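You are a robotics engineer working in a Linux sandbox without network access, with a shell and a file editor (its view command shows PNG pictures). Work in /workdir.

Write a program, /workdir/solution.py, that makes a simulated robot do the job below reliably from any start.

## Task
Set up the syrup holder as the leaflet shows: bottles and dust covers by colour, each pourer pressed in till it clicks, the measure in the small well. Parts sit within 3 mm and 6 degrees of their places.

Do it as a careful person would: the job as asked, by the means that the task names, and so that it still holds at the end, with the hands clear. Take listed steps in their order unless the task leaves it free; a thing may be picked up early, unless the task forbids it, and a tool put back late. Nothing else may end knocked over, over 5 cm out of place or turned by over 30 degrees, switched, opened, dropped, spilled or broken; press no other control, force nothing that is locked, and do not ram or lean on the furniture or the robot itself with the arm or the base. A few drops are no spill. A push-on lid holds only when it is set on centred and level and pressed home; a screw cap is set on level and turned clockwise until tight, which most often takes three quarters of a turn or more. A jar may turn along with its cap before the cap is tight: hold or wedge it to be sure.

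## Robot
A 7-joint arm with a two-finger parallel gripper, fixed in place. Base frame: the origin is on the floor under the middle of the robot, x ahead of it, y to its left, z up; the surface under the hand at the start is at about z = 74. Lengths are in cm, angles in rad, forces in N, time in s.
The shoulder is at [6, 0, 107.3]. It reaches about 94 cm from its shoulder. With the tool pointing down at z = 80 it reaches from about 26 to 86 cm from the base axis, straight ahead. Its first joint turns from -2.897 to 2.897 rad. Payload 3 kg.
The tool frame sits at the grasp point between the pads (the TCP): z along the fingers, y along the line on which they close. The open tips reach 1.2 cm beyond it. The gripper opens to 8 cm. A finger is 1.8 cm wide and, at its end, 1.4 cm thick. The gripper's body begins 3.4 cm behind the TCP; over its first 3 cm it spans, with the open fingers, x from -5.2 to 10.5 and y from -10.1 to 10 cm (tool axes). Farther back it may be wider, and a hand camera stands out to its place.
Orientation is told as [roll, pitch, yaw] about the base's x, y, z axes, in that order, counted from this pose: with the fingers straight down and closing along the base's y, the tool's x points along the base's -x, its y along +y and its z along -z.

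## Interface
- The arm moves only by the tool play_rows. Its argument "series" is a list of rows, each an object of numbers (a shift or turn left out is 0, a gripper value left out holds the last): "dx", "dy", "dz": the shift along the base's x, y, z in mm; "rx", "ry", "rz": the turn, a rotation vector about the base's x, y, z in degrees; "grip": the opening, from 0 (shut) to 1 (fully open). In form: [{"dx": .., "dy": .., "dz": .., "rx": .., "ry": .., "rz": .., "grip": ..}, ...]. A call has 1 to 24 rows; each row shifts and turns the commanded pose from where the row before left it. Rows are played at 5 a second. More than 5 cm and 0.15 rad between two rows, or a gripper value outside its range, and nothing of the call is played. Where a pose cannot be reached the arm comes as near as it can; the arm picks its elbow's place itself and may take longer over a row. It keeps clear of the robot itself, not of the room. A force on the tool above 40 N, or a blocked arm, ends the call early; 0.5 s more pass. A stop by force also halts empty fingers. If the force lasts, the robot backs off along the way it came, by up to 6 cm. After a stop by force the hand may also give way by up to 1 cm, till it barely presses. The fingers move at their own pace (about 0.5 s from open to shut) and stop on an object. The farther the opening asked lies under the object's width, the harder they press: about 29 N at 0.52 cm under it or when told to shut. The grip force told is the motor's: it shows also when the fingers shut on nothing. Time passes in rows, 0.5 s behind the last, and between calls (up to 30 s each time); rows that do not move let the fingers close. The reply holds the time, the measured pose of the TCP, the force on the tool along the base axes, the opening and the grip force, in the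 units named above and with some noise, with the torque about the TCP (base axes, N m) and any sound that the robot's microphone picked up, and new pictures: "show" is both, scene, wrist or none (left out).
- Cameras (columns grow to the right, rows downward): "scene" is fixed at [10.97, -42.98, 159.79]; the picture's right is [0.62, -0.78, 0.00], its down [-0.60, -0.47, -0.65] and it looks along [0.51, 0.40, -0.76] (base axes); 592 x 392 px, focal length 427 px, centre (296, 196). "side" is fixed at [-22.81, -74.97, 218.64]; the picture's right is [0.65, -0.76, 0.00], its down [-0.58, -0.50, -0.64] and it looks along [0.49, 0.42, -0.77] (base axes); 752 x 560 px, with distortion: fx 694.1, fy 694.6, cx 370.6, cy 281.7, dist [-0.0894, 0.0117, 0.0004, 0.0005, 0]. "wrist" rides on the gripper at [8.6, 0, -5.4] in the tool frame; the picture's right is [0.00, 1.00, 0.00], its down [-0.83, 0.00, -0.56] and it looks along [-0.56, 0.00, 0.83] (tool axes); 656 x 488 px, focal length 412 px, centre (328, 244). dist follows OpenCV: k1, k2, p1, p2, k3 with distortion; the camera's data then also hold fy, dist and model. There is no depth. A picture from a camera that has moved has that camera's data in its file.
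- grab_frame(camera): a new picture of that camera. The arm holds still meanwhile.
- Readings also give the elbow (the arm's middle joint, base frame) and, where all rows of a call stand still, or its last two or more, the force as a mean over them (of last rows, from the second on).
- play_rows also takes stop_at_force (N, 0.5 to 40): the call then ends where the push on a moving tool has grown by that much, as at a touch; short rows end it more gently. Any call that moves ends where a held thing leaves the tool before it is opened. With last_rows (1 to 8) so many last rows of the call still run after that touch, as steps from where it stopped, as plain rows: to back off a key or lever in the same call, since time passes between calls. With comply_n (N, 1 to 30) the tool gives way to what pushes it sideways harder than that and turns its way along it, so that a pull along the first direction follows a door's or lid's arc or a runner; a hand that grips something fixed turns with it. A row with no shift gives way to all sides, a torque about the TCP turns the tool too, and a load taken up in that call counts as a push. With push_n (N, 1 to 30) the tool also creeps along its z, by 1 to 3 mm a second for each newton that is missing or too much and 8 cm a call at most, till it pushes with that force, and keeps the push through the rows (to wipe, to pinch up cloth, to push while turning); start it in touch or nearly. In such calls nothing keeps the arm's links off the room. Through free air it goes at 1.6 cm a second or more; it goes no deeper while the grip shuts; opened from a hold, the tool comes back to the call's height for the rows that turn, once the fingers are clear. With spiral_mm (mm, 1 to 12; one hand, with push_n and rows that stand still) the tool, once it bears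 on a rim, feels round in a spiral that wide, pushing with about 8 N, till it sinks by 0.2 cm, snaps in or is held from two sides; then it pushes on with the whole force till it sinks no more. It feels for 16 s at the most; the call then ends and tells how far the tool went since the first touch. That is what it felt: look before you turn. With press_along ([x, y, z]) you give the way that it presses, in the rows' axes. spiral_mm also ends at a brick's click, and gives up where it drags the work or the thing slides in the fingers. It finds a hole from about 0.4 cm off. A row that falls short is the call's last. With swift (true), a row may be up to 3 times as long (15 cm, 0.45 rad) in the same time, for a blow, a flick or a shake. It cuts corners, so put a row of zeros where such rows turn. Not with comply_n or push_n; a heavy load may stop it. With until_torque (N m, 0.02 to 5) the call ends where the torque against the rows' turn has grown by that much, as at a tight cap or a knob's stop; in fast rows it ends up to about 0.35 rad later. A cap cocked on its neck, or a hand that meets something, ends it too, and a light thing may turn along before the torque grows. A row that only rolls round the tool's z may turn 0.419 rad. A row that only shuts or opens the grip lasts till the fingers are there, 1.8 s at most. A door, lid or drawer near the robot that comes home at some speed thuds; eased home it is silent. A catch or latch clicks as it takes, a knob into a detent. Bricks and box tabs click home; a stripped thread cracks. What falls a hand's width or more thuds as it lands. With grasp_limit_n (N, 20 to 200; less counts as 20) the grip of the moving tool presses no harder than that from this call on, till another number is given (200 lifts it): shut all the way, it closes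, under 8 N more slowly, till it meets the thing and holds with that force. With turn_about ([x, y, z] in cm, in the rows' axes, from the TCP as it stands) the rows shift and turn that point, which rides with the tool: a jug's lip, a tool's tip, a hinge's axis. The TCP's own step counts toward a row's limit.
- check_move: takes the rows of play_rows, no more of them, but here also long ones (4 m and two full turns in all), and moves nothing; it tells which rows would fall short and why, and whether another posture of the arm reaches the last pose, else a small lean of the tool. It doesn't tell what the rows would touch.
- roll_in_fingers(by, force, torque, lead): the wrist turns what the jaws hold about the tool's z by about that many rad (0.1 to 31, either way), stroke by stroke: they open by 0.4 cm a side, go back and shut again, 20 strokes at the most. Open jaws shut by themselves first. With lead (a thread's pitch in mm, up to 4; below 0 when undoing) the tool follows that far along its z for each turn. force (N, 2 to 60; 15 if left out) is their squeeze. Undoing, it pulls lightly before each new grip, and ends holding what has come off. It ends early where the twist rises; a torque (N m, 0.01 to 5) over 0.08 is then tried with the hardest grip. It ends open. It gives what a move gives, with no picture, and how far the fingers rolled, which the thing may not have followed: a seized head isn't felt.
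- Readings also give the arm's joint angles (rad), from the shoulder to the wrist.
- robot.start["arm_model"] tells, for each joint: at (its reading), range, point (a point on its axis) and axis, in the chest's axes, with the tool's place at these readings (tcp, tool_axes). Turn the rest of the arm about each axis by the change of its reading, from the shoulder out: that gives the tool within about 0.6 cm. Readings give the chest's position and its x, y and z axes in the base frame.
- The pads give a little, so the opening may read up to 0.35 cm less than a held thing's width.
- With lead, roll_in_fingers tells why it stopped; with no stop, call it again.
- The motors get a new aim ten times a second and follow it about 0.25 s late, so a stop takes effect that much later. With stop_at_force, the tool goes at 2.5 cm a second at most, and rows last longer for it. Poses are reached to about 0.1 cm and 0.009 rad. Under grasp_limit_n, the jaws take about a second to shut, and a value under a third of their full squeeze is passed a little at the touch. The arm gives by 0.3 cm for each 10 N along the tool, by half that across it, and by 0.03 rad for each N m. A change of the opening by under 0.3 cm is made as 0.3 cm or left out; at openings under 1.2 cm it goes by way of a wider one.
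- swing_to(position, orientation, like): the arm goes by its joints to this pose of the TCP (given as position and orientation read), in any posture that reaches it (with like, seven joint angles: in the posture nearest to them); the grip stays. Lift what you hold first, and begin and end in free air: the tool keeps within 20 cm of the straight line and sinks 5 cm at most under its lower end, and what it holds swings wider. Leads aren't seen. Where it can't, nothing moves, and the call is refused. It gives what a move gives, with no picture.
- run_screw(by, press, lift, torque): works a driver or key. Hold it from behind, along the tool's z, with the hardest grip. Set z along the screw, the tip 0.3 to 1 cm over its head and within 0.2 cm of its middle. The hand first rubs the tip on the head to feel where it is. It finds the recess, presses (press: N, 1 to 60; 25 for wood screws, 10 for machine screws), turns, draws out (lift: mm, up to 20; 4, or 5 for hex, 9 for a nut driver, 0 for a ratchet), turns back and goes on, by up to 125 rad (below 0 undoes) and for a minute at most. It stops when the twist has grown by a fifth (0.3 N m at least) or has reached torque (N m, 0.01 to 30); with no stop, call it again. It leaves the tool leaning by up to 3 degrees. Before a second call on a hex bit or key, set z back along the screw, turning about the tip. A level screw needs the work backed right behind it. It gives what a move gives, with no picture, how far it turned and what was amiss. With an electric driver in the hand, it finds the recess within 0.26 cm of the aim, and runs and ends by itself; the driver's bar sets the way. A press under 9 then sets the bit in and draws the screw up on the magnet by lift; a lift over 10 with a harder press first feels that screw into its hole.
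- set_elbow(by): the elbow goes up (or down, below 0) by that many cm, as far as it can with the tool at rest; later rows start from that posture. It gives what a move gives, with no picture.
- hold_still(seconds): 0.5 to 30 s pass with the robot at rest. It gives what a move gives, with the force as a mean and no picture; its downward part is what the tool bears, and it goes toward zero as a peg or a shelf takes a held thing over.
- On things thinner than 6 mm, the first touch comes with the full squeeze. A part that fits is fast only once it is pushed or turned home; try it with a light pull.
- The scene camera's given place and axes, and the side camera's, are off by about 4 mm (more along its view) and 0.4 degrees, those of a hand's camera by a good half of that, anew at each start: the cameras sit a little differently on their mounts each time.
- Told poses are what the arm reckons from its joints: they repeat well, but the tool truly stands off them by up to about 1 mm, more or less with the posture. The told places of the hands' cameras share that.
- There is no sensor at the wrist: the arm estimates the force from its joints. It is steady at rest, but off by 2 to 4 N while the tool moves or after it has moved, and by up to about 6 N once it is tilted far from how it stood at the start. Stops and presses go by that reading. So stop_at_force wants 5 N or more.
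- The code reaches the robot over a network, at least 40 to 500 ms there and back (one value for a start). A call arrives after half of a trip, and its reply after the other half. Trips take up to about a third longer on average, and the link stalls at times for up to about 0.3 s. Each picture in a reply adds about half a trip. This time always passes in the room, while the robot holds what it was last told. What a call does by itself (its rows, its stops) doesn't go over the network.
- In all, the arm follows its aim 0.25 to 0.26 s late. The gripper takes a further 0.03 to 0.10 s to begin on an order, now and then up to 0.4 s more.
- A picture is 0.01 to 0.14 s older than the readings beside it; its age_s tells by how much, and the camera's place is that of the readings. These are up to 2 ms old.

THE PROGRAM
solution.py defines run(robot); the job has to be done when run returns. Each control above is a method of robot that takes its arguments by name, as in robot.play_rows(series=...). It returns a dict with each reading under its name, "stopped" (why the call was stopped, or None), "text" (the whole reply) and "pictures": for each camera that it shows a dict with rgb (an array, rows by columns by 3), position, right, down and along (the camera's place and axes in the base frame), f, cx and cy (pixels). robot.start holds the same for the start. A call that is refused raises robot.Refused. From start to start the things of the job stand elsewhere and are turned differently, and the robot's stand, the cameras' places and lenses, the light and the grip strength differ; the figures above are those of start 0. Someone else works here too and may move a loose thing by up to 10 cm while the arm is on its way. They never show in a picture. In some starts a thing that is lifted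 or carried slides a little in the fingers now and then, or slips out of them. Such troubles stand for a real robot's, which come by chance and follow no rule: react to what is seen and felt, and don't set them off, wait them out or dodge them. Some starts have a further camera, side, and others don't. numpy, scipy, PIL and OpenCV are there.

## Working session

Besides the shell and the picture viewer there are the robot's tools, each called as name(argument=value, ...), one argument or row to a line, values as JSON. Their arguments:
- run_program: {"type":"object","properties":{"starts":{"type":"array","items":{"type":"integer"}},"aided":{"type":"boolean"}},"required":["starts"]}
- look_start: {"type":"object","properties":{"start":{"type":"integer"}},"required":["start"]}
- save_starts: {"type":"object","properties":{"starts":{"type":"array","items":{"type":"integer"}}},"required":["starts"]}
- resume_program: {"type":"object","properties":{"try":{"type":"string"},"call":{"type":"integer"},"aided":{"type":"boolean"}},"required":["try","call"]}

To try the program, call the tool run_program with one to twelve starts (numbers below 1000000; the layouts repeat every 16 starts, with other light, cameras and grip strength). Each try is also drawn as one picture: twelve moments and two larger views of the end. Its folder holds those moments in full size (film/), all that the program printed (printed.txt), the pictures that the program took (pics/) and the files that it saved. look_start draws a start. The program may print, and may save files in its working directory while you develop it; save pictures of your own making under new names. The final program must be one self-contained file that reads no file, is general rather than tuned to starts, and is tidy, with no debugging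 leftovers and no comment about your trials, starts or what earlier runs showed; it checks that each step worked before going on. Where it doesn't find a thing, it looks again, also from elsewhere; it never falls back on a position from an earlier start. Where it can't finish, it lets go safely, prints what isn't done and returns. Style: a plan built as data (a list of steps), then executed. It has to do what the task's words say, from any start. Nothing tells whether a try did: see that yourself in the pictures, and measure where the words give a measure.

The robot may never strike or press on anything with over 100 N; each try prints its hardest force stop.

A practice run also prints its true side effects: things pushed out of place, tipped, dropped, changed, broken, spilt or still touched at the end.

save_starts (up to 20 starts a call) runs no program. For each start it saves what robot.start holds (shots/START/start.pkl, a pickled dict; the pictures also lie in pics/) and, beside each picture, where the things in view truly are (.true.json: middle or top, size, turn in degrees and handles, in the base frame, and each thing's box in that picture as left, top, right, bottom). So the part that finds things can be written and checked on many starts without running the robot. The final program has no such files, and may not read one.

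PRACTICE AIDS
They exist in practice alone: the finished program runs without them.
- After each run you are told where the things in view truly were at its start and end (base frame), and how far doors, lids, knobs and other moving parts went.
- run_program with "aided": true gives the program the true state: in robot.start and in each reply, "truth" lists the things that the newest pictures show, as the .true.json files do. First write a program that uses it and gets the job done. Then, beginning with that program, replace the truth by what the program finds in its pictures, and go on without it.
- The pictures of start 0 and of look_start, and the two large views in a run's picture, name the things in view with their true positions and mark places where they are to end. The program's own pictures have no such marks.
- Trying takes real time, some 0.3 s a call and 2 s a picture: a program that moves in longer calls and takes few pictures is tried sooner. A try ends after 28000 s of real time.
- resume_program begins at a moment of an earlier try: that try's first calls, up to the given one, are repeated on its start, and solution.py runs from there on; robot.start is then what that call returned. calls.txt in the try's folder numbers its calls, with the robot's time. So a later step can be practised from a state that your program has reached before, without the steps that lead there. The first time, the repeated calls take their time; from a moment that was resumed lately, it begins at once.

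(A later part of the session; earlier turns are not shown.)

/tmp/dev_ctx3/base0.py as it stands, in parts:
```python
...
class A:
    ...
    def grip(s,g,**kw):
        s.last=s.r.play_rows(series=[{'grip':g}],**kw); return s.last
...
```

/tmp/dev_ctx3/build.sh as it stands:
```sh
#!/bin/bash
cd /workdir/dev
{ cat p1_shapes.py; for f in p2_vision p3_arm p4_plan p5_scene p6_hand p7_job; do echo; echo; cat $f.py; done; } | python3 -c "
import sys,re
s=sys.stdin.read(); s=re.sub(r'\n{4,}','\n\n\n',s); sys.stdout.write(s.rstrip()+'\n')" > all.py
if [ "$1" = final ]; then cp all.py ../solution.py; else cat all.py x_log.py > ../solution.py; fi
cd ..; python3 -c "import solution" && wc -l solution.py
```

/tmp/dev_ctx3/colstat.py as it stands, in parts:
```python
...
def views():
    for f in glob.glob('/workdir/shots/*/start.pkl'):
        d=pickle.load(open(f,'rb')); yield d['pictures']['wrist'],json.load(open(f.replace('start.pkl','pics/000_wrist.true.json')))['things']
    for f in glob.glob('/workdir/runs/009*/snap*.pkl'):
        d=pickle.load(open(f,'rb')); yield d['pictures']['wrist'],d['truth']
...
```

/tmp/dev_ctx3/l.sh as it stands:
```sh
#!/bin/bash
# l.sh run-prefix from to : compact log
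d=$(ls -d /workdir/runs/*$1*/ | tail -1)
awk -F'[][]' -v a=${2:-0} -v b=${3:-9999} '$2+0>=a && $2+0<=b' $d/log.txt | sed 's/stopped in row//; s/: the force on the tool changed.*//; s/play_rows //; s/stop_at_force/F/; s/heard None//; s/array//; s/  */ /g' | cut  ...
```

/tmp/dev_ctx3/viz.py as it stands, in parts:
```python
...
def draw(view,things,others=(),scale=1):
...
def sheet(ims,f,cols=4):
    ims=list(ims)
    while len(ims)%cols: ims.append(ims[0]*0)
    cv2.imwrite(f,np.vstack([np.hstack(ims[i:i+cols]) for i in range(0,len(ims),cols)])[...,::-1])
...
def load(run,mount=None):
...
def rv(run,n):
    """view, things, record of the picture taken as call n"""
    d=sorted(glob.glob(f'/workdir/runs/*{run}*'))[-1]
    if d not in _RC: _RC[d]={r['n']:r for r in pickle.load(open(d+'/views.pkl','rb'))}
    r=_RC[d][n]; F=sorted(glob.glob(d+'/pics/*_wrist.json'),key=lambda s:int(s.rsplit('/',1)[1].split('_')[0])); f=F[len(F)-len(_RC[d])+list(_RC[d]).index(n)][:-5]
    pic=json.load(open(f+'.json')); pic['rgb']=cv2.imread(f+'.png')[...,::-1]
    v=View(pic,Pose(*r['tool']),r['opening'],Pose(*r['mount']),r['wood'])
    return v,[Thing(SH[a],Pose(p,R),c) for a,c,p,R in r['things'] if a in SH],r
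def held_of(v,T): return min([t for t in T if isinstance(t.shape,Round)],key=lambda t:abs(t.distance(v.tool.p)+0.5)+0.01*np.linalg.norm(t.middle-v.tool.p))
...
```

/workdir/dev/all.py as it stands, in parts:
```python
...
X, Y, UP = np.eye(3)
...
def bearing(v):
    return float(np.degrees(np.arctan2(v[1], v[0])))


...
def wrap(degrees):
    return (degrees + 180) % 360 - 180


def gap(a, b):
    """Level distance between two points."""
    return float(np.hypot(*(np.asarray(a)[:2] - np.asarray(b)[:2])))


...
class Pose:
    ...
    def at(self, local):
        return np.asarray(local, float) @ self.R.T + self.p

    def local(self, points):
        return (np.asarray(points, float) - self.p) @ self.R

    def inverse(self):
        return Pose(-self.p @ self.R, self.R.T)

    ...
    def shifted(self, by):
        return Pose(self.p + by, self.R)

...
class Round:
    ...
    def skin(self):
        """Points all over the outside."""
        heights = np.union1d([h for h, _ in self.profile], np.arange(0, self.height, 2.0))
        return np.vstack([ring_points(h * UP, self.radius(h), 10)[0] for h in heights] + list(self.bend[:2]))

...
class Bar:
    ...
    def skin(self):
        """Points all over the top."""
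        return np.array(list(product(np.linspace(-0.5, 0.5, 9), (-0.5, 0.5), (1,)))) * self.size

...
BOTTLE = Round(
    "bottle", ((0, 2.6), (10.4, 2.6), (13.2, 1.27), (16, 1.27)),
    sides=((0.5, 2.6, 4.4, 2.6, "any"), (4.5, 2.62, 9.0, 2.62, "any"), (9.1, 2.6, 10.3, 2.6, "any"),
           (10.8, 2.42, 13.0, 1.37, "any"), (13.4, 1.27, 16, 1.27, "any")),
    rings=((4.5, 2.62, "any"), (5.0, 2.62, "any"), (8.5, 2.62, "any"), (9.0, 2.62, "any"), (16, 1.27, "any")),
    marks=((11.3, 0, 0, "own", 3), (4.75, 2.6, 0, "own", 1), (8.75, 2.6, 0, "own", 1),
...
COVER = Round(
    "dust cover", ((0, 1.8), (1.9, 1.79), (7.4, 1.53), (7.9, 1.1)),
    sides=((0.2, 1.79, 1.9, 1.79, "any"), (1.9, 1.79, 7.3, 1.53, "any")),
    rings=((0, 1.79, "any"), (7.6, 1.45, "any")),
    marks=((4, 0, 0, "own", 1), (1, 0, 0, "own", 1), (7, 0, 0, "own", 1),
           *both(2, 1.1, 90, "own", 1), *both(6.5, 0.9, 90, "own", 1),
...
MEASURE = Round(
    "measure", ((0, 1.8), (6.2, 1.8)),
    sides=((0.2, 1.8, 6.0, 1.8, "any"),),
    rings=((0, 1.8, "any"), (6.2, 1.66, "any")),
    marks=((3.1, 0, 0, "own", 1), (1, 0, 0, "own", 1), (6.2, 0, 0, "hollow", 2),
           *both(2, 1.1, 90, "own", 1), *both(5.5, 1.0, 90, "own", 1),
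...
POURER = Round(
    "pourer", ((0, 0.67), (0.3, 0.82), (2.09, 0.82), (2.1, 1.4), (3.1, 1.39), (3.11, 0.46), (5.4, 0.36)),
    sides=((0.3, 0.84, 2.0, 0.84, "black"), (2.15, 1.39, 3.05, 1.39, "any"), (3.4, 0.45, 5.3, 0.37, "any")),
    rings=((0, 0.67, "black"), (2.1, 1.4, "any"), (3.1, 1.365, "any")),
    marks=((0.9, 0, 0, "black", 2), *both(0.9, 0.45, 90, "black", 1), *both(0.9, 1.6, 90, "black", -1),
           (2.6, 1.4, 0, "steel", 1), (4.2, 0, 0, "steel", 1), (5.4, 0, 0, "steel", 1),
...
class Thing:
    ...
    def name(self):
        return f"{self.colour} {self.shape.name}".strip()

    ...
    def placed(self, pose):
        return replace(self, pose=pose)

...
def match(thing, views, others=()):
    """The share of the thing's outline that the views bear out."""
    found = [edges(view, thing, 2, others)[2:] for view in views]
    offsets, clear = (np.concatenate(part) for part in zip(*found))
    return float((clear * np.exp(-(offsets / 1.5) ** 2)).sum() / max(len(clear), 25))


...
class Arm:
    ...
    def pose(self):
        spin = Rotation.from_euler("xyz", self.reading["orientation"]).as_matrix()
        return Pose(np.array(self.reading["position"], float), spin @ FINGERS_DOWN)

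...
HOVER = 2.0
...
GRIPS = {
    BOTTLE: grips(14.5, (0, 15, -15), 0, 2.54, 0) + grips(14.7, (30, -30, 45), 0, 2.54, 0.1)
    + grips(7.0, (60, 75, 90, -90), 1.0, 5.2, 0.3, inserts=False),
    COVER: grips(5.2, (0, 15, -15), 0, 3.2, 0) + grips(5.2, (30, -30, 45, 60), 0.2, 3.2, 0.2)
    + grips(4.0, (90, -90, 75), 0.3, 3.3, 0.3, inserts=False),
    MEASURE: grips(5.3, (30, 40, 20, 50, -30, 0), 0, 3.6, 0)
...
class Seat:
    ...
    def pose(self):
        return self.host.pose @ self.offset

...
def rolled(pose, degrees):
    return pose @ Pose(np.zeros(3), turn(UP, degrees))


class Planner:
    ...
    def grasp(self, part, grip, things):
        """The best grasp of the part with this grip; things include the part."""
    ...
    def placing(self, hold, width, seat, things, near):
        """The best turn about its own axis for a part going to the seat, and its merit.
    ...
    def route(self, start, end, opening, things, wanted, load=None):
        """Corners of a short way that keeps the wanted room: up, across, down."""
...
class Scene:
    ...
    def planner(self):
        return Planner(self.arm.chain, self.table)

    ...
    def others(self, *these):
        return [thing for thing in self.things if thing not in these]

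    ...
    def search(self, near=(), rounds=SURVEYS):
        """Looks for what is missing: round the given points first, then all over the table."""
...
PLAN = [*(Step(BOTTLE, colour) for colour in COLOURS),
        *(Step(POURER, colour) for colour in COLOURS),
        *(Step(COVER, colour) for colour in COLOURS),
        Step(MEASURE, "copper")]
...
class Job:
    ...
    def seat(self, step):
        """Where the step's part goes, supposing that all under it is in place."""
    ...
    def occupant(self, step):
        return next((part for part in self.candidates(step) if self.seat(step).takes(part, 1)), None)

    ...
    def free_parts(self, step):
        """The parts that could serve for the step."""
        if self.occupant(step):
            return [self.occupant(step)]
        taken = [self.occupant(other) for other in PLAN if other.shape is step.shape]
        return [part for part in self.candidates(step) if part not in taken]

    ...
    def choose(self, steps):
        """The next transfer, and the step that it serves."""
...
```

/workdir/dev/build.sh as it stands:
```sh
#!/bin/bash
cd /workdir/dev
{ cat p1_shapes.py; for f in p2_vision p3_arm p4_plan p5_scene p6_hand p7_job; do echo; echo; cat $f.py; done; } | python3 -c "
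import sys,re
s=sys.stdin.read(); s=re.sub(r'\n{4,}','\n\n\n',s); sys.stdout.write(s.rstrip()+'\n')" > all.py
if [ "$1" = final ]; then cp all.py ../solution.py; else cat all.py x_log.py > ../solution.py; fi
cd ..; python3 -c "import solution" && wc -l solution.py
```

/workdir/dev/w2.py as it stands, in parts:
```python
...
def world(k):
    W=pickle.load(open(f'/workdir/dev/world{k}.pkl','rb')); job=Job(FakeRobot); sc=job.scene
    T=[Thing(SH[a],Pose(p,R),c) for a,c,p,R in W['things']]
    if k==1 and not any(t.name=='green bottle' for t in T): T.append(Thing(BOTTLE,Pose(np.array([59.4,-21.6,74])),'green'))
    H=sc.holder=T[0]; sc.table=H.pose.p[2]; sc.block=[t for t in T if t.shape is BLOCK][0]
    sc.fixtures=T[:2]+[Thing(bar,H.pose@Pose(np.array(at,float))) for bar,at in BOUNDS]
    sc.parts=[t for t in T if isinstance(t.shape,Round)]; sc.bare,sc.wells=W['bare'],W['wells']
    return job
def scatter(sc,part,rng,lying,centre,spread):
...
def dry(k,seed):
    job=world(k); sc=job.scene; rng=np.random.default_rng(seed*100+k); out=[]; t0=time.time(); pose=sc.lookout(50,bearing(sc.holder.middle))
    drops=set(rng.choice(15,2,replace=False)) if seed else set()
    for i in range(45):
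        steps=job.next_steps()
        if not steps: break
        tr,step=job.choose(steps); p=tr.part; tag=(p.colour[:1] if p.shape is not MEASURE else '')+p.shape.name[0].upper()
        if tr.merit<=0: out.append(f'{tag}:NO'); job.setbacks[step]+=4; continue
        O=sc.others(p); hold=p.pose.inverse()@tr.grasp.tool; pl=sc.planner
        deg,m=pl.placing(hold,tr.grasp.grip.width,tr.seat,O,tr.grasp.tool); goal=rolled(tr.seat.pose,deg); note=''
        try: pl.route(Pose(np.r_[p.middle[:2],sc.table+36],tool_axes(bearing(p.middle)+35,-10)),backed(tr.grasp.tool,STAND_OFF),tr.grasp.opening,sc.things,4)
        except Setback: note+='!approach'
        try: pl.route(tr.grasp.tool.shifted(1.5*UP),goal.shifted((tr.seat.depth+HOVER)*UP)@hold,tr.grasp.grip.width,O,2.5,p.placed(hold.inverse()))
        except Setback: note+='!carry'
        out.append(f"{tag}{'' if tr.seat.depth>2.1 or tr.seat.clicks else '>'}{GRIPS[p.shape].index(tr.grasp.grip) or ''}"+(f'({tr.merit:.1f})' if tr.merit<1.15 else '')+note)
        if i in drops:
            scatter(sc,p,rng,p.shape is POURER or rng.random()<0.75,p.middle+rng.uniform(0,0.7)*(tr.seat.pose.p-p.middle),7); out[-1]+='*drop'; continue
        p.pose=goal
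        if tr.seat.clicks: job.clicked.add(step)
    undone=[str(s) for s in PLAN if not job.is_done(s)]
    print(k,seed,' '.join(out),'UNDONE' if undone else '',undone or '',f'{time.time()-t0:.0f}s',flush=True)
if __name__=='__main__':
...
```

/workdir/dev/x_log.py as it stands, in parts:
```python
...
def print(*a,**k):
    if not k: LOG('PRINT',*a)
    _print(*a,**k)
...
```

```bash
cd /workdir/dev; cat h2.py; cat s1.py; cat viz.py; ./l.sh 017_start284 287 700 190 | grep -v "recheck\|look_round\|lined up\|seated off\|~ {'F" | tail -n +1 | grep -n "PRINT\|slipped\|heard\|GONE\|searched\|choose" | head -40; ./l.sh 017_start279 30 100 200 | head -30
```

```text
import sys
exec(open('/workdir/dev/h1.py').read().split("if __name__")[0])
ims=[]
for a in sys.argv[1:]:
    run,n=a.split(':'); n=int(n)
    s=[s for s in sequences(run,'') if n in s['ns']][0]
    v,T,r=rv(run,s['ns'][0]); t=held(v,T,s['name']); inhand=v.tool.inverse()@t.pose
    v,T,r=rv(run,n); t=held(v,T,s['name']); p=t.placed(v.tool@inhand)
    if p.shape is POURER: p=replace(p,shape=STRAIGHT_PART)
    im=draw(v,[p],[o for o in T if o is not t],scale=2.5)[620:1220,520:1120].copy(); cv2.putText(im,a[4:],(5,20),0,0.7,(255,255,0),2); ims.append(im)
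sheet(ims,'v/a.png',3)
import sys
for f in ('p1_shapes.py','p2_vision.py','viz.py'): exec(open('/workdir/dev/'+f).read())
ims=[]
for n in sys.argv[2:]:
    v,T,r=rv(sys.argv[1],int(n)); im=draw(v,[t for t in T if gap(t.middle,v.tool.p)<14 and t.shape is not LEAFLET],T); cv2.putText(im,n,(5,20),0,0.7,(255,255,0),2); ims.append(im)
sheet(ims,'v/a.png',2 if len(ims)<5 else 3)
import pickle,glob,json,time
def draw(view,things,others=(),scale=1):
    im=cv2.resize((np.clip(view.rgb,0,1)*255).astype('u1'),None,fx=scale,fy=scale,interpolation=cv2.INTER_CUBIC)
    for t in things:
        P,m,o,c=edges(view,t,2,others)
        if not len(P): continue
        for (u,v),oo,cc in zip(view.project(P)[0]*scale,o,c):
            q=cc*np.exp(-(oo/1.5)**2)
            cv2.circle(im,(int(u),int(v)),1 if scale>1 else 0,(0,255,0) if q>0.4 else (0,80,255),-1)
    return im
def crop(view,things,others=(),size=330,span=None):
    t=things[0]; uv,d=view.project(t.middle); span=span or (t.shape.height+4)
    half=int(view.focal*span/2/d); s=size/(2*half)
    im=draw(view,things,others,scale=s); im=np.pad(im,((size,size),(size,size),(0,0)))
    u,v=(np.clip(uv,0,[656,488])*s).astype(int)+size
    return im[v-size//2:v+size//2,u-size//2:u+size//2]
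def sheet(ims,f,cols=4):
    ims=list(ims)
    while len(ims)%cols: ims.append(ims[0]*0)
    cv2.imwrite(f,np.vstack([np.hstack(ims[i:i+cols]) for i in range(0,len(ims),cols)])[...,::-1])
def toolpose(r): return Pose(np.array(r['position'],float),Rotation.from_euler('xyz',r['orientation']).as_matrix()@FINGERS_DOWN)
def load(run,mount=None):
    D=[pickle.load(open(f,'rb')) for f in sorted(glob.glob(f'{run}/snap*.pkl'))]
    D=[d for d in D if 'wrist' in d['pictures']]
    wood=table_colour([d['pictures']['wrist'] for d in D[:4]])
    V=[View(d['pictures']['wrist'],toolpose(d['last']),d['last']['gripper_width'],mount or Pose(np.zeros(3)),wood) for d in D]
    T={}
    for d in D:
        for t in d.get('truth',[]): T[(t['name'],tuple(np.round(t['centre'])))]=t
    return V,list(T.values())
np.set_printoptions(precision=2,suppress=True,linewidth=200)
def loadcal(k):
    run,mp,mR,hp,hR=pickle.load(open('/workdir/dev/cal.pkl','rb'))[k]
    V,T=load(run,Pose(mp,mR)); return V,T,Thing(HOLDER,Pose(hp,hR))
SH={s.name:s for s in (BOTTLE,COVER,MEASURE,POURER,HOLDER,BLOCK,LEAFLET)}
_RC={}
def rv(run,n):
    """view, things, record of the picture taken as call n"""
    d=sorted(glob.glob(f'/workdir/runs/*{run}*'))[-1]
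    if d not in _RC: _RC[d]={r['n']:r for r in pickle.load(open(d+'/views.pkl','rb'))}
    r=_RC[d][n]; F=sorted(glob.glob(d+'/pics/*_wrist.json'),key=lambda s:int(s.rsplit('/',1)[1].split('_')[0])); f=F[len(F)-len(_RC[d])+list(_RC[d]).index(n)][:-5]
    pic=json.load(open(f+'.json')); pic['rgb']=cv2.imread(f+'.png')[...,::-1]
    v=View(pic,Pose(*r['tool']),r['opening'],Pose(*r['mount']),r['wood'])
    return v,[Thing(SH[a],Pose(p,R),c) for a,c,p,R in r['things'] if a in SH],r
def held_of(v,T): return min([t for t in T if isinstance(t.shape,Round)],key=lambda t:abs(t.distance(v.tool.p)+0.5)+0.01*np.linalg.norm(t.middle-v.tool.p))
_M={}
def remount(run):
    """recalibrate a recorded run offline, and use that mount from now on"""
    d=sorted(glob.glob(f'/workdir/runs/*{run}*'))[-1]
    if d not in _RC: _RC[d]={r['n']:r for r in pickle.load(open(d+'/views.pkl','rb'))}
    N=[n for n,r in _RC[d].items() if not r['mount'][0].any()]
    V=[rv(run,n)[0] for n in N]; H=rv(run,N[-1])[1][0]
    m,H=calibrate(H,V); print('mount',list(_RC[d].values())[-1]['mount'][0],'->',m.p,np.degrees(rotvec(m.R)),H.pose.p)
    for r in _RC[d].values(): r['mount']=(m.p,m.R)
def truth_of(t,r):
    key={'bottle':t.colour+' syrup','dust cover':t.colour+' dust','measure':'thimble','pourer':'steel pourer'}[t.shape.name]
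    c=t.pose.at(3.8*UP) if t.shape.name=='pourer' else t.middle
    x=min([x for x in r['truth'] if key in x['name']],key=lambda x:np.linalg.norm(np.array(x['centre'])-c))
    return c-x['centre'],x['tilt']
1:[287] searched; missing [] True ['purple bottle [91.35 19.33 74.03] tilt 0.0 m 0.66 err [0.05 0.13 0.03] tilt 0']
2:[287] == choose purple bottle | purple bottle [91.35 19.33 74.03] tilt 0.0 m 0.66 err [0.05 0.13 0.03] tilt 0 merit 1.8 seat (([ 71.45, -18.44, 74.83]), 3.2) t 920 clock 669.0
8:[306] == choose red bottle | red bottle [ 84.18 -36.53 74.03] tilt 0.0 m 0.62 err [0.08 0.07 0.03] tilt 0 merit 1.87 seat (([71.43, 2.56, 74.83]), 3.2) t 996 clock 725.4
15:[324] == choose pourer in the red bottle | pourer [ 53.54 -11.79 74.53] tilt 0.0 m 0.72 err [0.04 0.11 0.03] tilt 0 yaw -94.0 merit 1.48 seat (([71.42, 2.62, 88.73]), 2.1) t 1057 clock 765.8
22:[351] == choose pourer in the yellow bottle | pourer [41.78 0.72 75.42] tilt 90.2 m 0.67 err [-0.03 0.01 0.11] tilt 92 yaw 37.0 merit 1.4 seat (([71.4 , -4.42, 88.74]), 2.1) t 1124 clock 823
29:[378] == choose pourer in the green bottle | pourer [66.81 10.7 75.42] tilt 89.2 m 0.66 err [0.06 0.07 0.17] tilt 92 yaw 32.0 merit 1.41 seat (([ 71.4 , -11.37, 88.75]), 2.1) t 1196 clock 88
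36:[405] == choose pourer in the purple bottle | pourer [62.59 -4.02 75.36] tilt 88.9 m 0.65 err [0.08 0.04 0.14] tilt 92 yaw -136.0 merit 0.64 seat (([39.8 , -5.6 , 75.36]), 0.0) t 1344 clock 
44:[433] == choose pourer in the purple bottle | pourer [39.82 -5.65 75.45] tilt 90.6 m 0.65 err [0.02 0.04 0.11] tilt 92 yaw -2.0 merit 1.54 seat (([ 71.38, -18.54, 88.73]), 2.1) t 1423 clock 
51:[459] == choose red dust cover | red dust cover [ 60.81 -26.19 74.03] tilt 0.0 m 0.77 err [0.01 0.01 0.08] tilt 0 merit 1.99 seat (([71.42, 2.62, 89.83]), 6.5) t 1486 clock 1080.0
57:[481] == choose yellow dust cover | yellow dust cover [ 62.85 -17.16 74.03] tilt 0.0 m 0.70 err [0.05 0.04 0.08] tilt 0 merit 1.99 seat (([71.4 , -4.42, 89.84]), 6.5) t 1541 clock 1125.8
63:[504] == choose green dust cover | green dust cover [ 57.17 -39.8 74.03] tilt 0.0 m 0.75 err [ 0.07 -0. 0.08] tilt 0 merit 1.98 seat (([ 71.4 , -11.37, 89.85]), 6.5) t 1592 clock 1173.3
69:[527] == choose purple dust cover | purple dust cover [ 45.59 -15.82 74.03] tilt 0.0 m 0.75 err [-0.01 0.08 0.08] tilt 0 merit 1.99 seat (([ 71.38, -18.54, 89.83]), 6.5) t 1645 clock 1221.1
75:[550] == choose copper measure | copper measure [53.44 7.58 74.03] tilt 0.0 m 0.62 err [-0.06 0.08 0.03] tilt 0 merit 1.68 seat (([ 71.46, -23.64, 74.83]), 3.2) t 1698 clock 1266.8
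80:[565] PRINT copper measure: the copper measure slipped out; looking again
81:[575] searched; missing [] True ['copper measure [53.51 7.66 74.03] tilt 0.0 m 0.71 err [0.01 0.06 0.03] tilt 0']
82:[575] == choose copper measure | copper measure [53.51 7.66 74.03] tilt 0.0 m 0.71 err [0.01 0.06 0.03] tilt 0 merit 1.68 seat (([ 71.46, -23.64, 74.83]), 3.2) t 1748 clock 1318.4
88:[604] searched; missing [] True ['copper measure [ 71.36 -23.6 74.83] tilt 0.0 m 0.71 err [0.06 0.2 0.03] tilt 0']
89:[604] PRINT The syrup holder is set up.
[33] grip 19 merit 1.83 open 2.75
[41] PRINT red bottle: the fingers did not close on the pourer; looking again
[41] look_round [56.2 32.27 77. ] (-75, -25, 25, 75)
[51] searched; missing [] True ['pourer [51.2 25.73 75.3 ] tilt 89.0 m 0.57 err [-0.01 0.15 0.07] tilt 92 yaw 122.0']
[51] == choose yellow bottle | yellow bottle [35.72 58.03 74. ] tilt 0.0 m 0.58 err [-0.08 0.03 -0. ] tilt 0 merit 1.99 seat (([57.19, 43.83, 74.8 ]), 3.2) t 251 clock 123.4
[55] grip 0 merit 2.0 open 4.54
[61] picked yellow bottle [35.74 58.01 74. ] tilt 0.0 m 0.58 err [-0.06 0.01 -0. ] tilt 0 w 2.49 q [ 0.53 0.65 0.64 1.79 -0.49 0.86 -0.17]
[63] held yellow bottle [35.71 58.11 75.49] tilt 0.5 m 0.69 err [-0.07 0.04 -0.01] tilt 0 shift [-0.1 -0.04 0.01] turn 0.4
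[65] held yellow bottle [57.25 43.72 80.06] tilt 0.1 m 0.68 err [-0.03 0.03 0.06] tilt 1 shift [ 0.01 0.03 -0.06] turn 0.1
[66] lined up; host shift [ 0. -0.01 -0. ] 0.82
[68] ~ {'F': 7} [57.18, 43.75, 89.33] [-1.3, 2.3, 3.8] w 2.49 9
[68] pressed True off [-0.03 -0.09 0.09]
[68] seated off [-0.03 -0.09 0.09] 0.1
[71] recheck yellow bottle [57.2 43.69 74.79] tilt 0.0 m 0.66 err [-0. -0.01 -0.01] tilt 0
[71] == choose green bottle | green bottle [77.65 18.46 74. ] tilt 0.0 m 0.58 err [ 0.05 0.06 -0. ] tilt 0 merit 2.0 seat (([62.15, 38.89, 74.8 ]), 3.2) t 308 clock 172.6
[76] grip 0 merit 2.0 open 4.54
[82] picked green bottle [77.62 18.46 74. ] tilt 0.0 m 0.58 err [ 0.02 0.06 -0. ] tilt 0 w 2.55 q [ 0.01 0.83 0.33 1.34 -0.28 1.01 -0.3 ]
[84] held green bottle [77.7 18.52 75.32] tilt 0.4 m 0.68 err [ 0.06 0.08 -0.18] tilt 0 shift [-0.07 -0.04 0.17] turn 0.3
[86] held green bottle [62.19 38.88 79.93] tilt 0.3 m 0.69 err [ 0.05 0.08 -0.17] tilt 0 shift [-0.01 0.02 0.02] turn 0.1
[87] lined up; host shift [-0.02 -0.03 -0.01] 0.82
[89] ~ {'F': 7} [62.13, 38.88, 89.34] [-0.3, 0.7, -0.2] w 2.55 13
[89] pressed True off [ 0.06 0.01 -0.14]
[89] seated off [ 0.06 0.01 -0.14] 0.2
[92] recheck green bottle [62.14 38.83 74.79] tilt 0.0 m 0.67 err [ 0.04 0.03 -0.01] tilt 0
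[92] == choose purple bottle | purple bottle [55.28 58.42 74. ] tilt 0.0 m 0.64 err [-0.02 0.02 -0. ] tilt 0 merit 2.0 seat (([67.11, 33.95, 74.8 ]), 3.2) t 363 clock 213.1
[97] grip 0 merit 2.0 open 4.54
```

```bash
cd /workdir; cat > dev/s10.py <<'E'
import sys
for f in ('p1_shapes.py','p2_vision.py','viz.py'): exec(open('/workdir/dev/'+f).read())
ims=[]
for a in sys.argv[2:]:
    n=int(a); v,T,r=rv(sys.argv[1],n); t=held_of(v,T); im=draw(v,[t],[o for o in T if o is not t],scale=2)[420:976,340:1040].copy(); cv2.putText(im,a,(5,20),0,0.7,(255,255,0),2); ims.append(im)
sheet(ims,'v/a.png',2)
E
python3 dev/s10.py 017_start284 69 71; cd dev; ./l.sh 017_start279 28 52 200; python3 - <<'E'
import pickle,glob
d=glob.glob('/workdir/runs/017_start279*')[0]
print([r['n'] for r in pickle.load(open(d+'/views.pkl','rb'))][:30])
E
sed -n 30,45p /workdir/runs/017_start279/calls.txt | cut -c1-200
```

```text
[29] searched; missing [] True ['pourer [32.21 33.02 75.38] tilt 90.1 m 0.53 err [0.03 0.1 0.07] tilt 92 yaw 61.0']
[29] holder [61.09 39.95 74. ] 0.84 [-0.03 0.11 0.16] [0.08 0.12 0.1 ] missing [] t 128
[29] holder:0.84 leaflet:0.66 neighbour:0.00 neighbour:0.00 wall:0.00 pourer block:0.84 red bottle:0.59 yellow bottle:0.58 green bottle:0.58 purple bottle:0.64 red dust cover:0.74 yellow dust cover:0.
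[29] == choose red bottle | pourer [54.72 30.01 75.32] tilt 90.2 m 0.54 err [-0.01 0.11 0.01] tilt 92 yaw -21.0 merit 1.43 seat (([68.87, 1.63, 75.32]), 0.0) t 170 clock 48.3
[33] grip 19 merit 1.83 open 2.75
[41] PRINT red bottle: the fingers did not close on the pourer; looking again
[41] look_round [56.2 32.27 77. ] (-75, -25, 25, 75)
[51] searched; missing [] True ['pourer [51.2 25.73 75.3 ] tilt 89.0 m 0.57 err [-0.01 0.15 0.07] tilt 92 yaw 122.0']
[51] == choose yellow bottle | yellow bottle [35.72 58.03 74. ] tilt 0.0 m 0.58 err [-0.08 0.03 -0. ] tilt 0 merit 1.99 seat (([57.19, 43.83, 74.8 ]), 3.2) t 251 clock 123.4
[11, 13, 15, 17, 19, 21, 23, 25, 27, 29, 31, 33, 36, 44, 46, 48, 51, 53, 55, 58, 63, 65, 71, 74, 76, 79, 84, 86, 92, 95]
30 83.5 s play_rows
31 83.6 s grab_frame
32 87.2 s play_rows
33 87.3 s grab_frame
34 90.2 s play_rows
35 93.7 s play_rows
36 93.7 s grab_frame
37 98.0 s play_rows
38 99.9 s play_rows
39 100.9 s play_rows
40 101.9 s play_rows
41 104.4 s play_rows
42 108.0 s play_rows
43 109.2 s play_rows
44 109.3 s grab_frame
45 112.3 s play_rows
```

View /workdir/v/a.png

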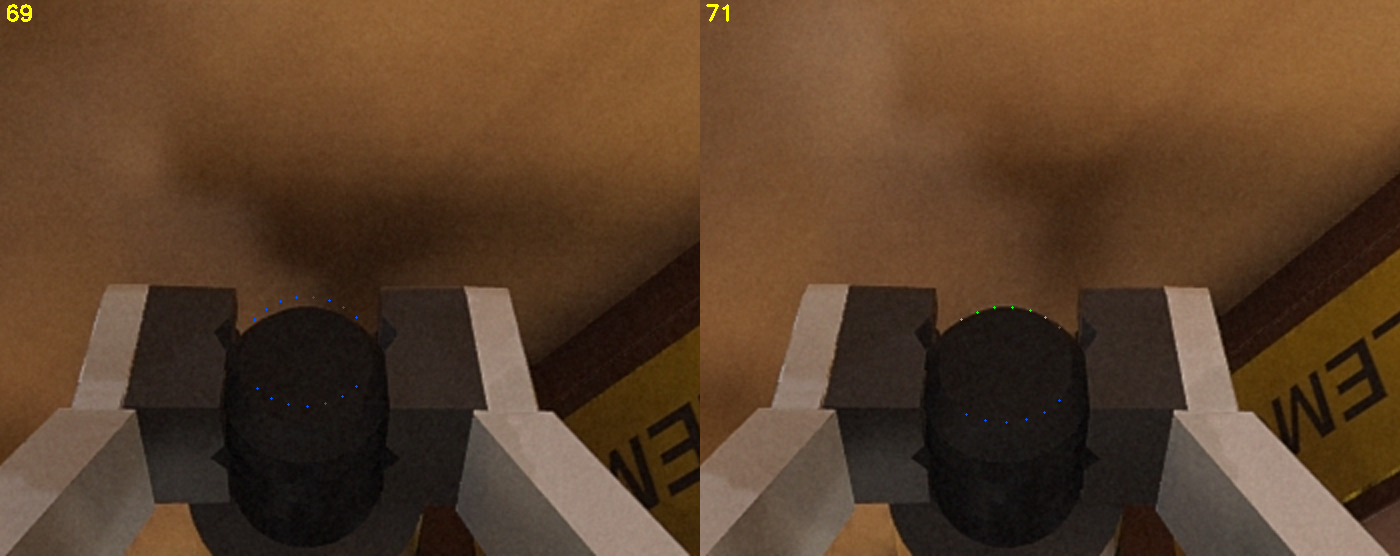

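```bash
cd /workdir; python3 - <<'E'
import sys
for f in ('p1_shapes.py','p2_vision.py','viz.py'): exec(open('/workdir/dev/'+f).read())
for n in (33,36,44,46):
    v,T,r=rv('017_start279',n)
    print(n,[(x['centre'],x.get('yaw',x.get('turn'))) for x in r['truth'] if 'steel' in x['name']], v.tool.p)
E
python3 dev/s1.py 017_start279 36 44; cat dev/h1.py
```

```text
33 [([34.1, 36.2, 75.3], 61.0), ([44.5, 45.0, 75.3], 146.0), ([41.4, 28.7, 75.3], -169.0), ([56.8, 33.1, 75.3], -21.0)] [49.74 32.43 99.38]
36 [([34.1, 36.2, 75.3], 61.0), ([44.5, 45.0, 75.3], 146.0), ([41.4, 28.7, 75.3], -169.0), ([56.8, 33.1, 75.3], -21.0)] [57.05 33.81 82.63]
44 [([34.1, 36.2, 75.3], 61.0), ([44.5, 45.0, 75.3], 146.0), ([41.4, 28.7, 75.3], -169.0), ([54.6, 27.3, 75.3], 122.0)] [ 51.96  25.3  104.73]
46 [([34.1, 36.2, 75.3], 61.0), ([44.5, 45.0, 75.3], 146.0), ([41.4, 28.7, 75.3], -169.0), ([54.6, 27.3, 75.3], 122.0)] [ 48.14  31.14 104.69]
FAINT=0.15
"""dataset of held sequences"""
import sys,re,os
for f in ('p1_shapes.py','p2_vision.py','viz.py'): exec(open('/workdir/dev/'+f).read())
def sequences(run,kind):
    seqs=[]; grip=None
    for line in open(glob.glob(f'/workdir/runs/*{run}')[0]+'/log.txt'):
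        if m:=re.match(r'\[(\d+)\] grip (\d+)',line): grip=int(m[2])
        if m:=re.match(r'\[(\d+)\] picked ([a-z ]+) \[.*err \[([^\]]*)\]',line): cur=dict(run=run,grip=grip,name=m[2],ns=[],err0=np.array(m[3].split(),float)); seqs.append(cur)
        if m:=re.match(r'\[(\d+)\]\s+held ',line): cur['ns'].append(int(m[1]))
    return [s for s in seqs if kind in s['name'] and s['ns']]
def held(v,T,name): return min([x for x in T if x.name==name],key=lambda x:np.linalg.norm(x.middle-v.tool.p))
if __name__=='__main__':
  for run in sys.argv[2:]:
    for s in sequences(run,sys.argv[1]):
        v,T,r=rv(run,s['ns'][0]); t=held(v,T,s['name']); inhand=v.tool.inverse()@t.pose
        out=[]
        for n in s['ns'][:3]:
            v,T,r=rv(run,n); t=held(v,T,s['name']); p=t.placed(v.tool@inhand); e,tl=truth_of(p,r)
            out.append(f"{n} z{p.pose.p[2]:.0f} {(v.tool.R.T@e).round(1)} {p.tilt-tl:+.0f}")
        print(run[-3:],'g',s['grip'],' | '.join(out))
```

View /workdir/v/a.png

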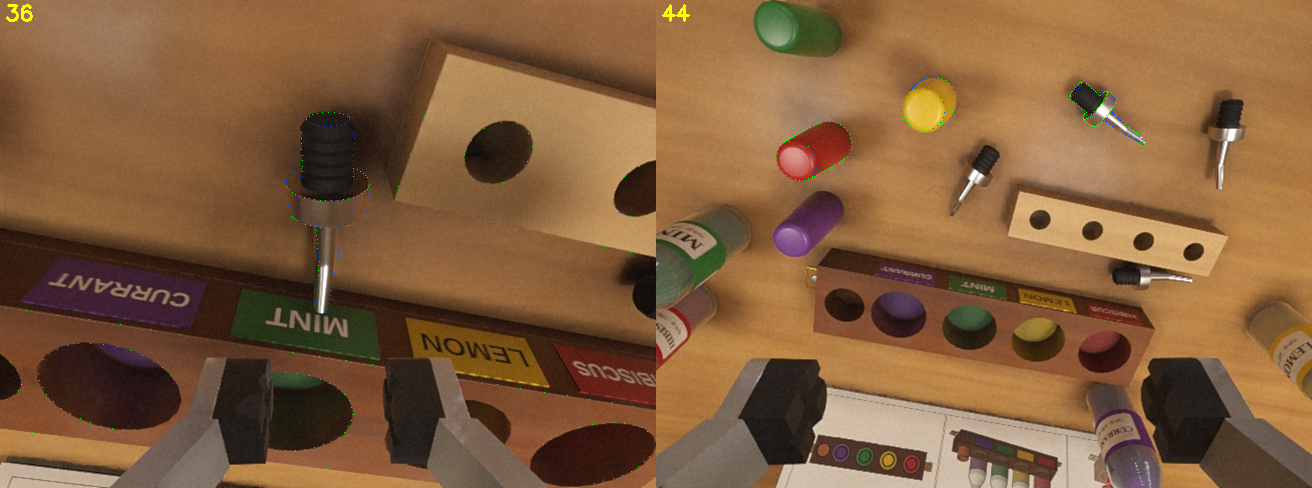

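```bash
cd /workdir; python3 - <<'E'
import glob,re,collections
C=collections.defaultdict(list)
for d in sorted(glob.glob('runs/01[3-7]*')):
    try: L=open(d+'/log.txt').read().split('\n')
    except: continue
    part=None;g=None
    for l in L:
        if m:=re.search(r'== choose .*\| ([a-z ]+) \[',l): part=m[1].split()[-1]
        if m:=re.match(r'\[(\d+)\] grip (\d+)',l): g=(part,int(m[2])); C[g].append([d[-3:]+':'+m[1],''])
        if 'PRINT' in l and g and 'looking again' in l: C[g][-1][1]+=l.split(': ')[1].split(';')[0][-22:]; g=None
        if '== choose' in l: pass
for g in sorted(C): print(g,len(C[g]),[x for x in C[g] if x[1]])
E
```

```text
('bottle', 0) 51 [['271:106', 'low bottle slipped out']]
('bottle', 1) 11 []
('bottle', 3) 8 [['284:254', 'no free way was found']]
('cover', 0) 74 [['243:350', 'not stay as it was put'], ['rt1:33', "ourer can't be reached"], ['258:33', 'er is not where it was'], ['258:50', 'er is not where it was'], ['258:67', 'er is not where it was'], ['258:84', 'er is not where it was'], ['258:101', 'er is not where it was'], ['258:118', 'er is not where it was'], ['258:135', 'er is not where it was'], ['264:274', 'er is not where it was'], ['271:343', 'dust cover slipped out'], ['271:388', "cover can't be reached"], ['278:403', 'dust cover slipped out']]
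('cover', 1) 1 []
('cover', 3) 3 [['258:436', ' cover would not go in']]
('cover', 5) 3 [['258:510', ' cover would not go in'], ['258:571', "asure can't be reached"]]
('cover', 9) 1 []
('measure', 0) 19 [['240:522', 'e set in as it is held'], ['284:555', 'er measure slipped out']]
('pourer', 0) 10 []
('pourer', 1) 31 [['243:260', "ourer can't be reached"], ['258:241', 'er is not where it was']]
('pourer', 2) 8 [['243:124', "ourer can't be reached"]]
('pourer', 3) 16 [['261:300', 'the pourer slipped out']]
('pourer', 4) 4 [['258:349', 'er is not where it was']]
('pourer', 7) 10 [['240:269', 'e set in as it is held'], ['240:296', 'e set in as it is held']]
('pourer', 8) 1 []
('pourer', 9) 2 [['265:221', 'not stay as it was put']]
('pourer', 13) 15 [['240:33', 'e set in as it is held'], ['240:61', 'not stay as it was put'], ['243:208', 'e set in as it is held'], ['rt1:277', 'the pourer slipped out'], ['261:33', 'not stay as it was put'], ['261:72', 'not stay as it was put'], ['278:55', 'not stay as it was put']]
('pourer', 14) 8 [['267:199', 'the pourer slipped out']]
('pourer', 15) 8 [['284:61', 'e set in as it is held'], ['284:87', 'e set in as it is held'], ['284:113', 'e set in as it is held'], ['284:139', 'e set in as it is held'], ['284:165', 'e set in as it is held'], ['284:191', 'e set in as it is held']]
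('pourer', 18) 1 []
('pourer', 19) 2 [['279:33', 'ot close on the pourer']]
```

```bash
cd /workdir; cat > solution.py <<'E'
def run(robot):
    def show(tag):
        r=robot.grab_frame(camera="wrist"); 
        print(tag,r['position'],r['gripper_width'],[(x['centre'],x.get('yaw',x.get('turn'))) for x in r['truth'] if 'steel' in x['name']])
    show('before')
    r=robot.play_rows(series=[{"grip":0}]); print(r['text'][-300:])
    show('shut')
    r=robot.play_rows(series=[{"grip":0.34}])
    show('open')
E
```

```text
(no output)
```

resume_program(
  try="017_start279",
  call=38,
  aided=true,
)

```text
start 279: the program crashed; ended at 100 s after 1 calls; force stops 0; side effects: none; picture: runs/018_start279/film.png
truly, at the start (base frame, cm): red syrup bottle middle [86.6, 22.3, 82.0], turned 96.0 degrees; red dust cover middle [63.2, 17.6, 77.9], turned -55.0 degrees; yellow syrup bottle middle [35.8, 58.0, 82.0], turned 46.0 degrees; yellow dust cover middle [53.3, 19.7, 77.9], turned 85.0 degrees; green syrup bottle middle [77.6, 18.4, 82.0], turned 135.0 degrees; green dust cover middle [58.2, 10.5, 77.9], turned -152.0 degrees; purple syrup bottle middle [55.3, 58.4, 82.0], turned 13.0 degrees; purple dust cover middle [67.9, 22.1, 77.9], turned 141.0 degrees; copper thimble measure middle [29.0, 61.4, 77.1], turned 6.0 degrees; steel pourer middle [34.1, 36.2, 75.3], turned 61.0 degrees; steel pourer middle [44.5, 45.0, 75.3], turned 146.0 degrees; steel pourer middle [41.4, 28.7, 75.3], turned -169.0 degrees; steel pourer middle [56.8, 33.1, 75.3], turned -21.0 degrees
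truly, at the end (base frame, cm): red syrup bottle middle [86.6, 22.3, 82.0], turned 96.0 degrees; red dust cover middle [63.2, 17.6, 77.9], turned -55.0 degrees; yellow syrup bottle middle [35.8, 58.0, 82.0], turned 46.0 degrees; yellow dust cover middle [53.3, 19.7, 77.9], turned 85.0 degrees; green syrup bottle middle [77.6, 18.4, 82.0], turned 135.0 degrees; green dust cover middle [58.2, 10.5, 77.9], turned -152.0 degrees; purple syrup bottle middle [55.3, 58.4, 82.0], turned 13.0 degrees; purple dust cover middle [67.9, 22.1, 77.9], turned 141.0 degrees; copper thimble measure middle [29.0, 61.4, 77.1], turned 6.0 degrees; steel pourer middle [34.1, 36.2, 75.3], turned 61.0 degrees; steel pourer middle [44.5, 45.0, 75.3], turned 146.0 degrees; steel pourer middle [41.4, 28.7, 75.3], turned -169.0 degrees; steel pourer middle [54.6, 27.3, 75.3], turned 122.0 degrees; pourer block middle [45.5, 38.5, 75.3], turned -45.0 degrees; leaflet middle [75.7, 59.5, 87.3], turned -46.0 degrees
Traceback (most recent call last):
  File "solution.py", line 5, in run
    show('before')
    ~~~~^^^^^^^^^^
  File "solution.py", line 4, in show
    print(tag,r['position'],r['gripper_width'],[(x['centre'],x.get('yaw',x.get('turn'))) for x in r['truth'] if 'steel' in x['name']])
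              ~^^^^^^^^^^^^
KeyError: 'position'
```

```bash
cd /workdir/dev; ./build.sh; tail -n +23 /tmp/w2_12.txt | cut -c1-230; pgrep -f w2.py; grep -h "slipped\|thud" ../runs/01[3-7]*/log.txt | cut -c1-200; for r in 015_start271 017_start278 ; do grep -A3 "PRINT.*slipped" ../runs/$r/log.txt | grep searched | cut -c1-200; done
```

```text
1815 solution.py
6 2 yB> P>13(0.9) rB5!approach yB gB!approach pB3!approach P1 P2*drop P>15 P1 P>15(1.1) P1 P>13(0.9)*drop pD> yD> P>13(0.8) P1 rD yD gD pD M!approach   141s
7 2 P>19 rB1!approach*drop rB!approach yB gB!approach*drop gB!approach pB!approach P1 P1 P2 P>13(1.0) P1 rD yD gD pD M   33s
8 2 rB yB gB pB!approach P P2 P>8 P1 P>14(0.9) P1 rD yD gD1*drop gD6 pD*drop pD M   31s
22523
[284] PRINT pourer in the purple bottle: the pourer slipped out; looking again
[475]    ~ play_rows {} [59.94, 40.38, 98.52] [2.2, -1.6, -1.4] w 4.11 heard thud, thud None
[544]    ~ play_rows {'stop_at_force': 6} [60.51, 40.25, 98.28] [2.9, 1.5, 1.4] w 3.2 heard thud None
[309]    ~ play_rows {} [47.99, 16.99, 89.19] [-1.4, 0.1, 0.3] w 0.0 heard thud stopped in row 15: the held thing left the tool;
[309] PRINT pourer in the purple bottle: the pourer slipped out; looking again
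[115] PRINT yellow bottle: the yellow bottle slipped out; looking again
[352]    ~ play_rows {} [43.08, -33.54, 98.54] [-1.7, 2.1, 2.7] w 0.0 heard thud stopped in row 12: the held thing left the tool;
[352] PRINT yellow dust cover: the yellow dust cover slipped out; looking again
[213] PRINT pourer in the green bottle: the pourer slipped out; looking again
[412] PRINT purple dust cover: the purple dust cover slipped out; looking again
[565] PRINT copper measure: the copper measure slipped out; looking again
[125] searched; missing [] True ['yellow bottle [ 67.89 -26.98  74.01] tilt 0.0 m 0.61 err [-0.01  0.02  0.01] tilt 0']
[361] searched; missing [] True ['yellow dust cover [ 40.05 -33.29  75.78] tilt 91.2 m 0.63 err [ 0.01 -0.05  0.  ] tilt 93']
[422] searched; missing [] True ['purple dust cover [52.92 35.97 74.04] tilt 0.0 m 0.72 err [ 0.12 -0.03  0.09] tilt 0']
```

```bash
cd /workdir/dev; pkill -f w2.py; cat > w3.py <<'E'
"""lying-part dead ends: w3.py shape n  -> scatter a part lying in a late scene and see if a plan exists"""
import sys
exec(open('/workdir/dev/w2.py').read().split("if __name__")[0])
def topview(sc,part=None,size=520):
    im=np.full((size,size,3),255,'u1'); H=sc.holder.pose; s=size/110
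    P=lambda p:(int(size/2+H.local(p)[0]*s),int(size*0.4-H.local(p)[1]*s))
    col={'red':(255,0,0),'yellow':(200,200,0),'green':(0,160,0),'purple':(140,0,200),'copper':(200,100,0)}
    for b in sc.bare: cv2.circle(im,P(b),1,(220,220,220),-1)
    for t in sc.things:
        if t.shape.name in('neighbour','wall'): continue
        pts=np.array([P(p) for p in t.pose.at(t.shape.skin())]); cv2.polylines(im,[cv2.convexHull(pts)],True,col.get(t.colour,(0,0,0)),3 if t is part else 1)
        if t is part: cv2.circle(im,P(t.pose.at(t.shape.height*UP)),4,(0,0,255),-1)
    b=sc.arm.chain.points[0]; cv2.circle(im,P(b),int(86*s),(180,180,255),1); cv2.circle(im,P(b),int(30*s),(180,180,255),1)
    return im
def setup(k,shape,rng):
    job=world(k); sc=job.scene
    kinds=[BOTTLE,POURER,COVER,MEASURE]; steps=[s for s in PLAN if s.shape is shape]; n=rng.integers(len(steps)); step=steps[n]
    for s in PLAN[:PLAN.index(step)]:
        p=job.free_parts(s)[0]; p.pose=job.seat(s).pose; job.clicked.add(s)
    part=job.free_parts(step)[0]; job.early_moves=0
    scatter(sc,part,rng,True,part.middle+rng.uniform(0,0.6)*(job.seat(step).pose.p-part.middle),7)
    return job,step,part
def solve_one(job,step):
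    sc=job.scene; out=[]
    for i in range(6):
        tr,_=job.choose([step]); p=tr.part; tag=(p.colour[:1] if p.shape is not MEASURE else '')+p.shape.name[0].upper()
        if tr.merit<=0: return False,out+[tag+':NO']
        O=sc.others(p); hold=p.pose.inverse()@tr.grasp.tool; pl=sc.planner
        deg,m=pl.placing(hold,tr.grasp.grip.width,tr.seat,O,tr.grasp.tool); goal=rolled(tr.seat.pose,deg); note=''
        try: pl.route(tr.grasp.tool.shifted(1.5*UP),goal.shifted((tr.seat.depth+HOVER)*UP)@hold,tr.grasp.grip.width,O,2.5,p.placed(hold.inverse()))
        except Setback: note+='!carry'
        out.append(f"{tag}{'' if tr.seat.depth>2.1 or tr.seat.clicks else '>'}{GRIPS[p.shape].index(tr.grasp.grip)}({tr.merit:.1f}){note}")
        if note: return False,out
        p.pose=goal
        if job.occupant(step): return True,out
    return False,out
if __name__=='__main__':
    shape={'B':BOTTLE,'D':COVER,'M':MEASURE,'P':POURER}[sys.argv[1]]; ims=[]; bad=0; ids=range(int(sys.argv[2]),int(sys.argv[3])) if len(sys.argv)==4 and ',' not in sys.argv[2] else list(map(int,sys.argv[2].strip(',').split(',')))
    for i in ids:
        rng=np.random.default_rng(i); job,step,part=setup(i%16,shape,rng); sc=job.scene; im=topview(sc,part,440); t0=time.time()
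        ease=sc.planner.ease(part,sc.things); r=gap(part.middle,sc.arm.chain.points[0]); ang=wrap(bearing(part.pose.axis)-bearing(part.middle))
        ok,out=solve_one(job,step); bad+=not ok
        print(i,'ok ' if ok else 'BAD',f'r {r:.0f} axis {ang:.0f} ease {ease:.2f}',' '.join(out),f'{time.time()-t0:.0f}s',flush=True)
        if not ok: cv2.putText(im,str(i),(5,20),0,0.7,(0,0,0),2); ims.append(im)
    print('bad',bad,'of',len(ids))
    if ims: sheet(ims[:12],f'/workdir/v/{sys.argv[1]}.png',4)
E
(OMP_NUM_THREADS=1 timeout 560 python3 w3.py B 0 32 > /tmp/B.txt &  OMP_NUM_THREADS=1 timeout 560 python3 w3.py D 0 32 > /tmp/D.txt; wait); cat /tmp/B.txt /tmp/D.txt
```

```text
0 ok  r 70 axis -82 ease 1.51 pB>9(1.3) pB0(2.0) 5s
1 ok  r 64 axis 153 ease 0.91 yB>9(0.9) yB0(1.9) 6s
2 ok  r 88 axis 159 ease 1.51 pB5(1.5) 1s
3 BAD r 77 axis 74 ease -1.22 pB:NO 3s
4 ok  r 68 axis -162 ease 1.47 gB>9(1.4) gB0(2.0) 9s
5 ok  r 66 axis -161 ease 1.17 gB>9(0.8) gB0(2.0) 3s
6 ok  r 69 axis 129 ease 1.67 yB3(1.7) 2s
7 BAD r 77 axis -98 ease -1.43 pB:NO 4s
8 ok  r 53 axis 75 ease 0.87 gB>9(0.8) gB0(2.0) 3s
9 ok  r 63 axis -91 ease 1.15 yB>8(1.1) yB5(1.7) 8s
10 ok  r 67 axis -157 ease 1.61 pB>9(1.4) pB0(1.9) 8s
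11 BAD r 82 axis -90 ease -0.10 rB:NO 3s
12 ok  r 76 axis 141 ease 2.00 gB0(2.0) 1s
13 BAD r 71 axis -95 ease -1.85 pB:NO 4s
14 BAD r 74 axis -80 ease 1.45 rB>9(1.3)!carry 5s
15 BAD r 78 axis -114 ease -2.62 pB:NO 3s
16 ok  r 68 axis -114 ease 1.65 gB5(1.7) 1s
17 ok  r 54 axis 94 ease 1.52 gB>7(1.5) gB5(1.6) 4s
18 BAD r 79 axis -62 ease -1.51 pB:NO 4s
19 ok  r 55 axis -52 ease 1.76 gB5(1.7) 1s
20 ok  r 64 axis 138 ease 1.25 pB5(1.2) 2s
21 BAD r 73 axis -48 ease -1.30 yB:NO 4s
22 BAD r 88 axis 74 ease -4.00 pB:NO 3s
23 BAD r 79 axis -153 ease 1.45 rB>9(1.4)!carry 5s
24 ok  r 65 axis -126 ease 1.39 yB>9(1.4) yB0(2.0) 5s
25 ok  r 65 axis -46 ease 1.62 gB>6(1.4) gB0(2.0) 3s
26 ok  r 66 axis -44 ease 1.62 pB>6(1.3) pB0(2.0) 6s
27 BAD r 84 axis 82 ease -0.68 rB:NO 3s
28 ok  r 74 axis 176 ease 1.17 gB>9(1.2) gB0(2.0) 5s
29 BAD r 70 axis -81 ease -2.21 pB:NO 4s
30 ok  r 72 axis -156 ease 0.87 rB>9(0.9) rB0(2.0) 4s
31 ok  r 66 axis 125 ease 1.60 gB>9(1.3) gB0(2.0) 3s
bad 12 of 32
0 ok  r 40 axis -52 ease 1.66 pD5(1.6) 1s
1 BAD r 54 axis 93 ease -1.72 yD:NO 3s
2 ok  r 59 axis 20 ease 1.27 pD>7(1.3) pD5(1.6) 13s
3 ok  r 45 axis 24 ease 1.69 pD>7(1.4) pD5(1.6) 14s
4 BAD r 62 axis 93 ease 1.61 gD:NO 17s
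5 ok  r 54 axis 83 ease 1.58 gD>7(1.2) gD5(1.6) 16s
6 ok  r 55 axis 78 ease 1.08 yD>7(1.0) yD5(1.5) 16s
7 BAD r 67 axis -153 ease 1.66 pD:NO 16s
8 ok  r 50 axis -43 ease -1.46 pD>0(1.7) gD>7(1.0) gD5(1.6) 7s
9 ok  r 51 axis -80 ease 1.27 yD5(1.3) 1s
10 ok  r 43 axis -116 ease 1.62 pD5(1.5) 1s
11 ok  r 53 axis 144 ease 1.64 rD5(1.4) 1s
12 ok  r 63 axis -55 ease 1.63 gD5(1.5) 1s
13 ok  r 49 axis 37 ease 1.22 pD>7(1.2) pD5(1.6) 8s
14 BAD r 62 axis 164 ease -0.86 rD:NO 3s
15 BAD r 55 axis -107 ease -0.35 pD:NO 2s
16 ok  r 52 axis -108 ease 1.63 gD5(1.5) 1s
17 ok  r 48 axis 105 ease 1.65 gD5(1.5) 1s
18 ok  r 60 axis -166 ease 1.23 pD>8(1.2) pD5(1.6) 13s
19 ok  r 56 axis -164 ease 1.66 gD>7(1.3) gD5(1.6) 15s
20 ok  r 59 axis 123 ease 1.19 pD>7(1.2) pD6(1.6) 17s
21 BAD r 56 axis -142 ease -1.25 yD:NO 2s
22 BAD r 60 axis 131 ease -1.00 pD:NO 2s
23 BAD r 60 axis 82 ease -1.41 rD:NO 3s
24 BAD r 49 axis 114 ease 0.73 pD>0(1.7) yD:NO 33s
25 ok  r 52 axis 42 ease 1.68 gD5(1.6) 1s
26 ok  r 47 axis -1 ease 1.70 pD5(1.5) 1s
27 BAD r 50 axis -59 ease 1.66 rD:NO 15s
28 BAD r 60 axis -48 ease -1.43 gD:NO 2s
29 ok  r 45 axis 60 ease 1.67 pD>9(1.6) pD6(1.6) 9s
30 ok  r 55 axis 158 ease -1.21 pD>0(1.7) rD>6(1.0) rD5(1.5) 12s
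31 ok  r 48 axis -44 ease 1.67 gD5(1.3) 1s
bad 11 of 32
```

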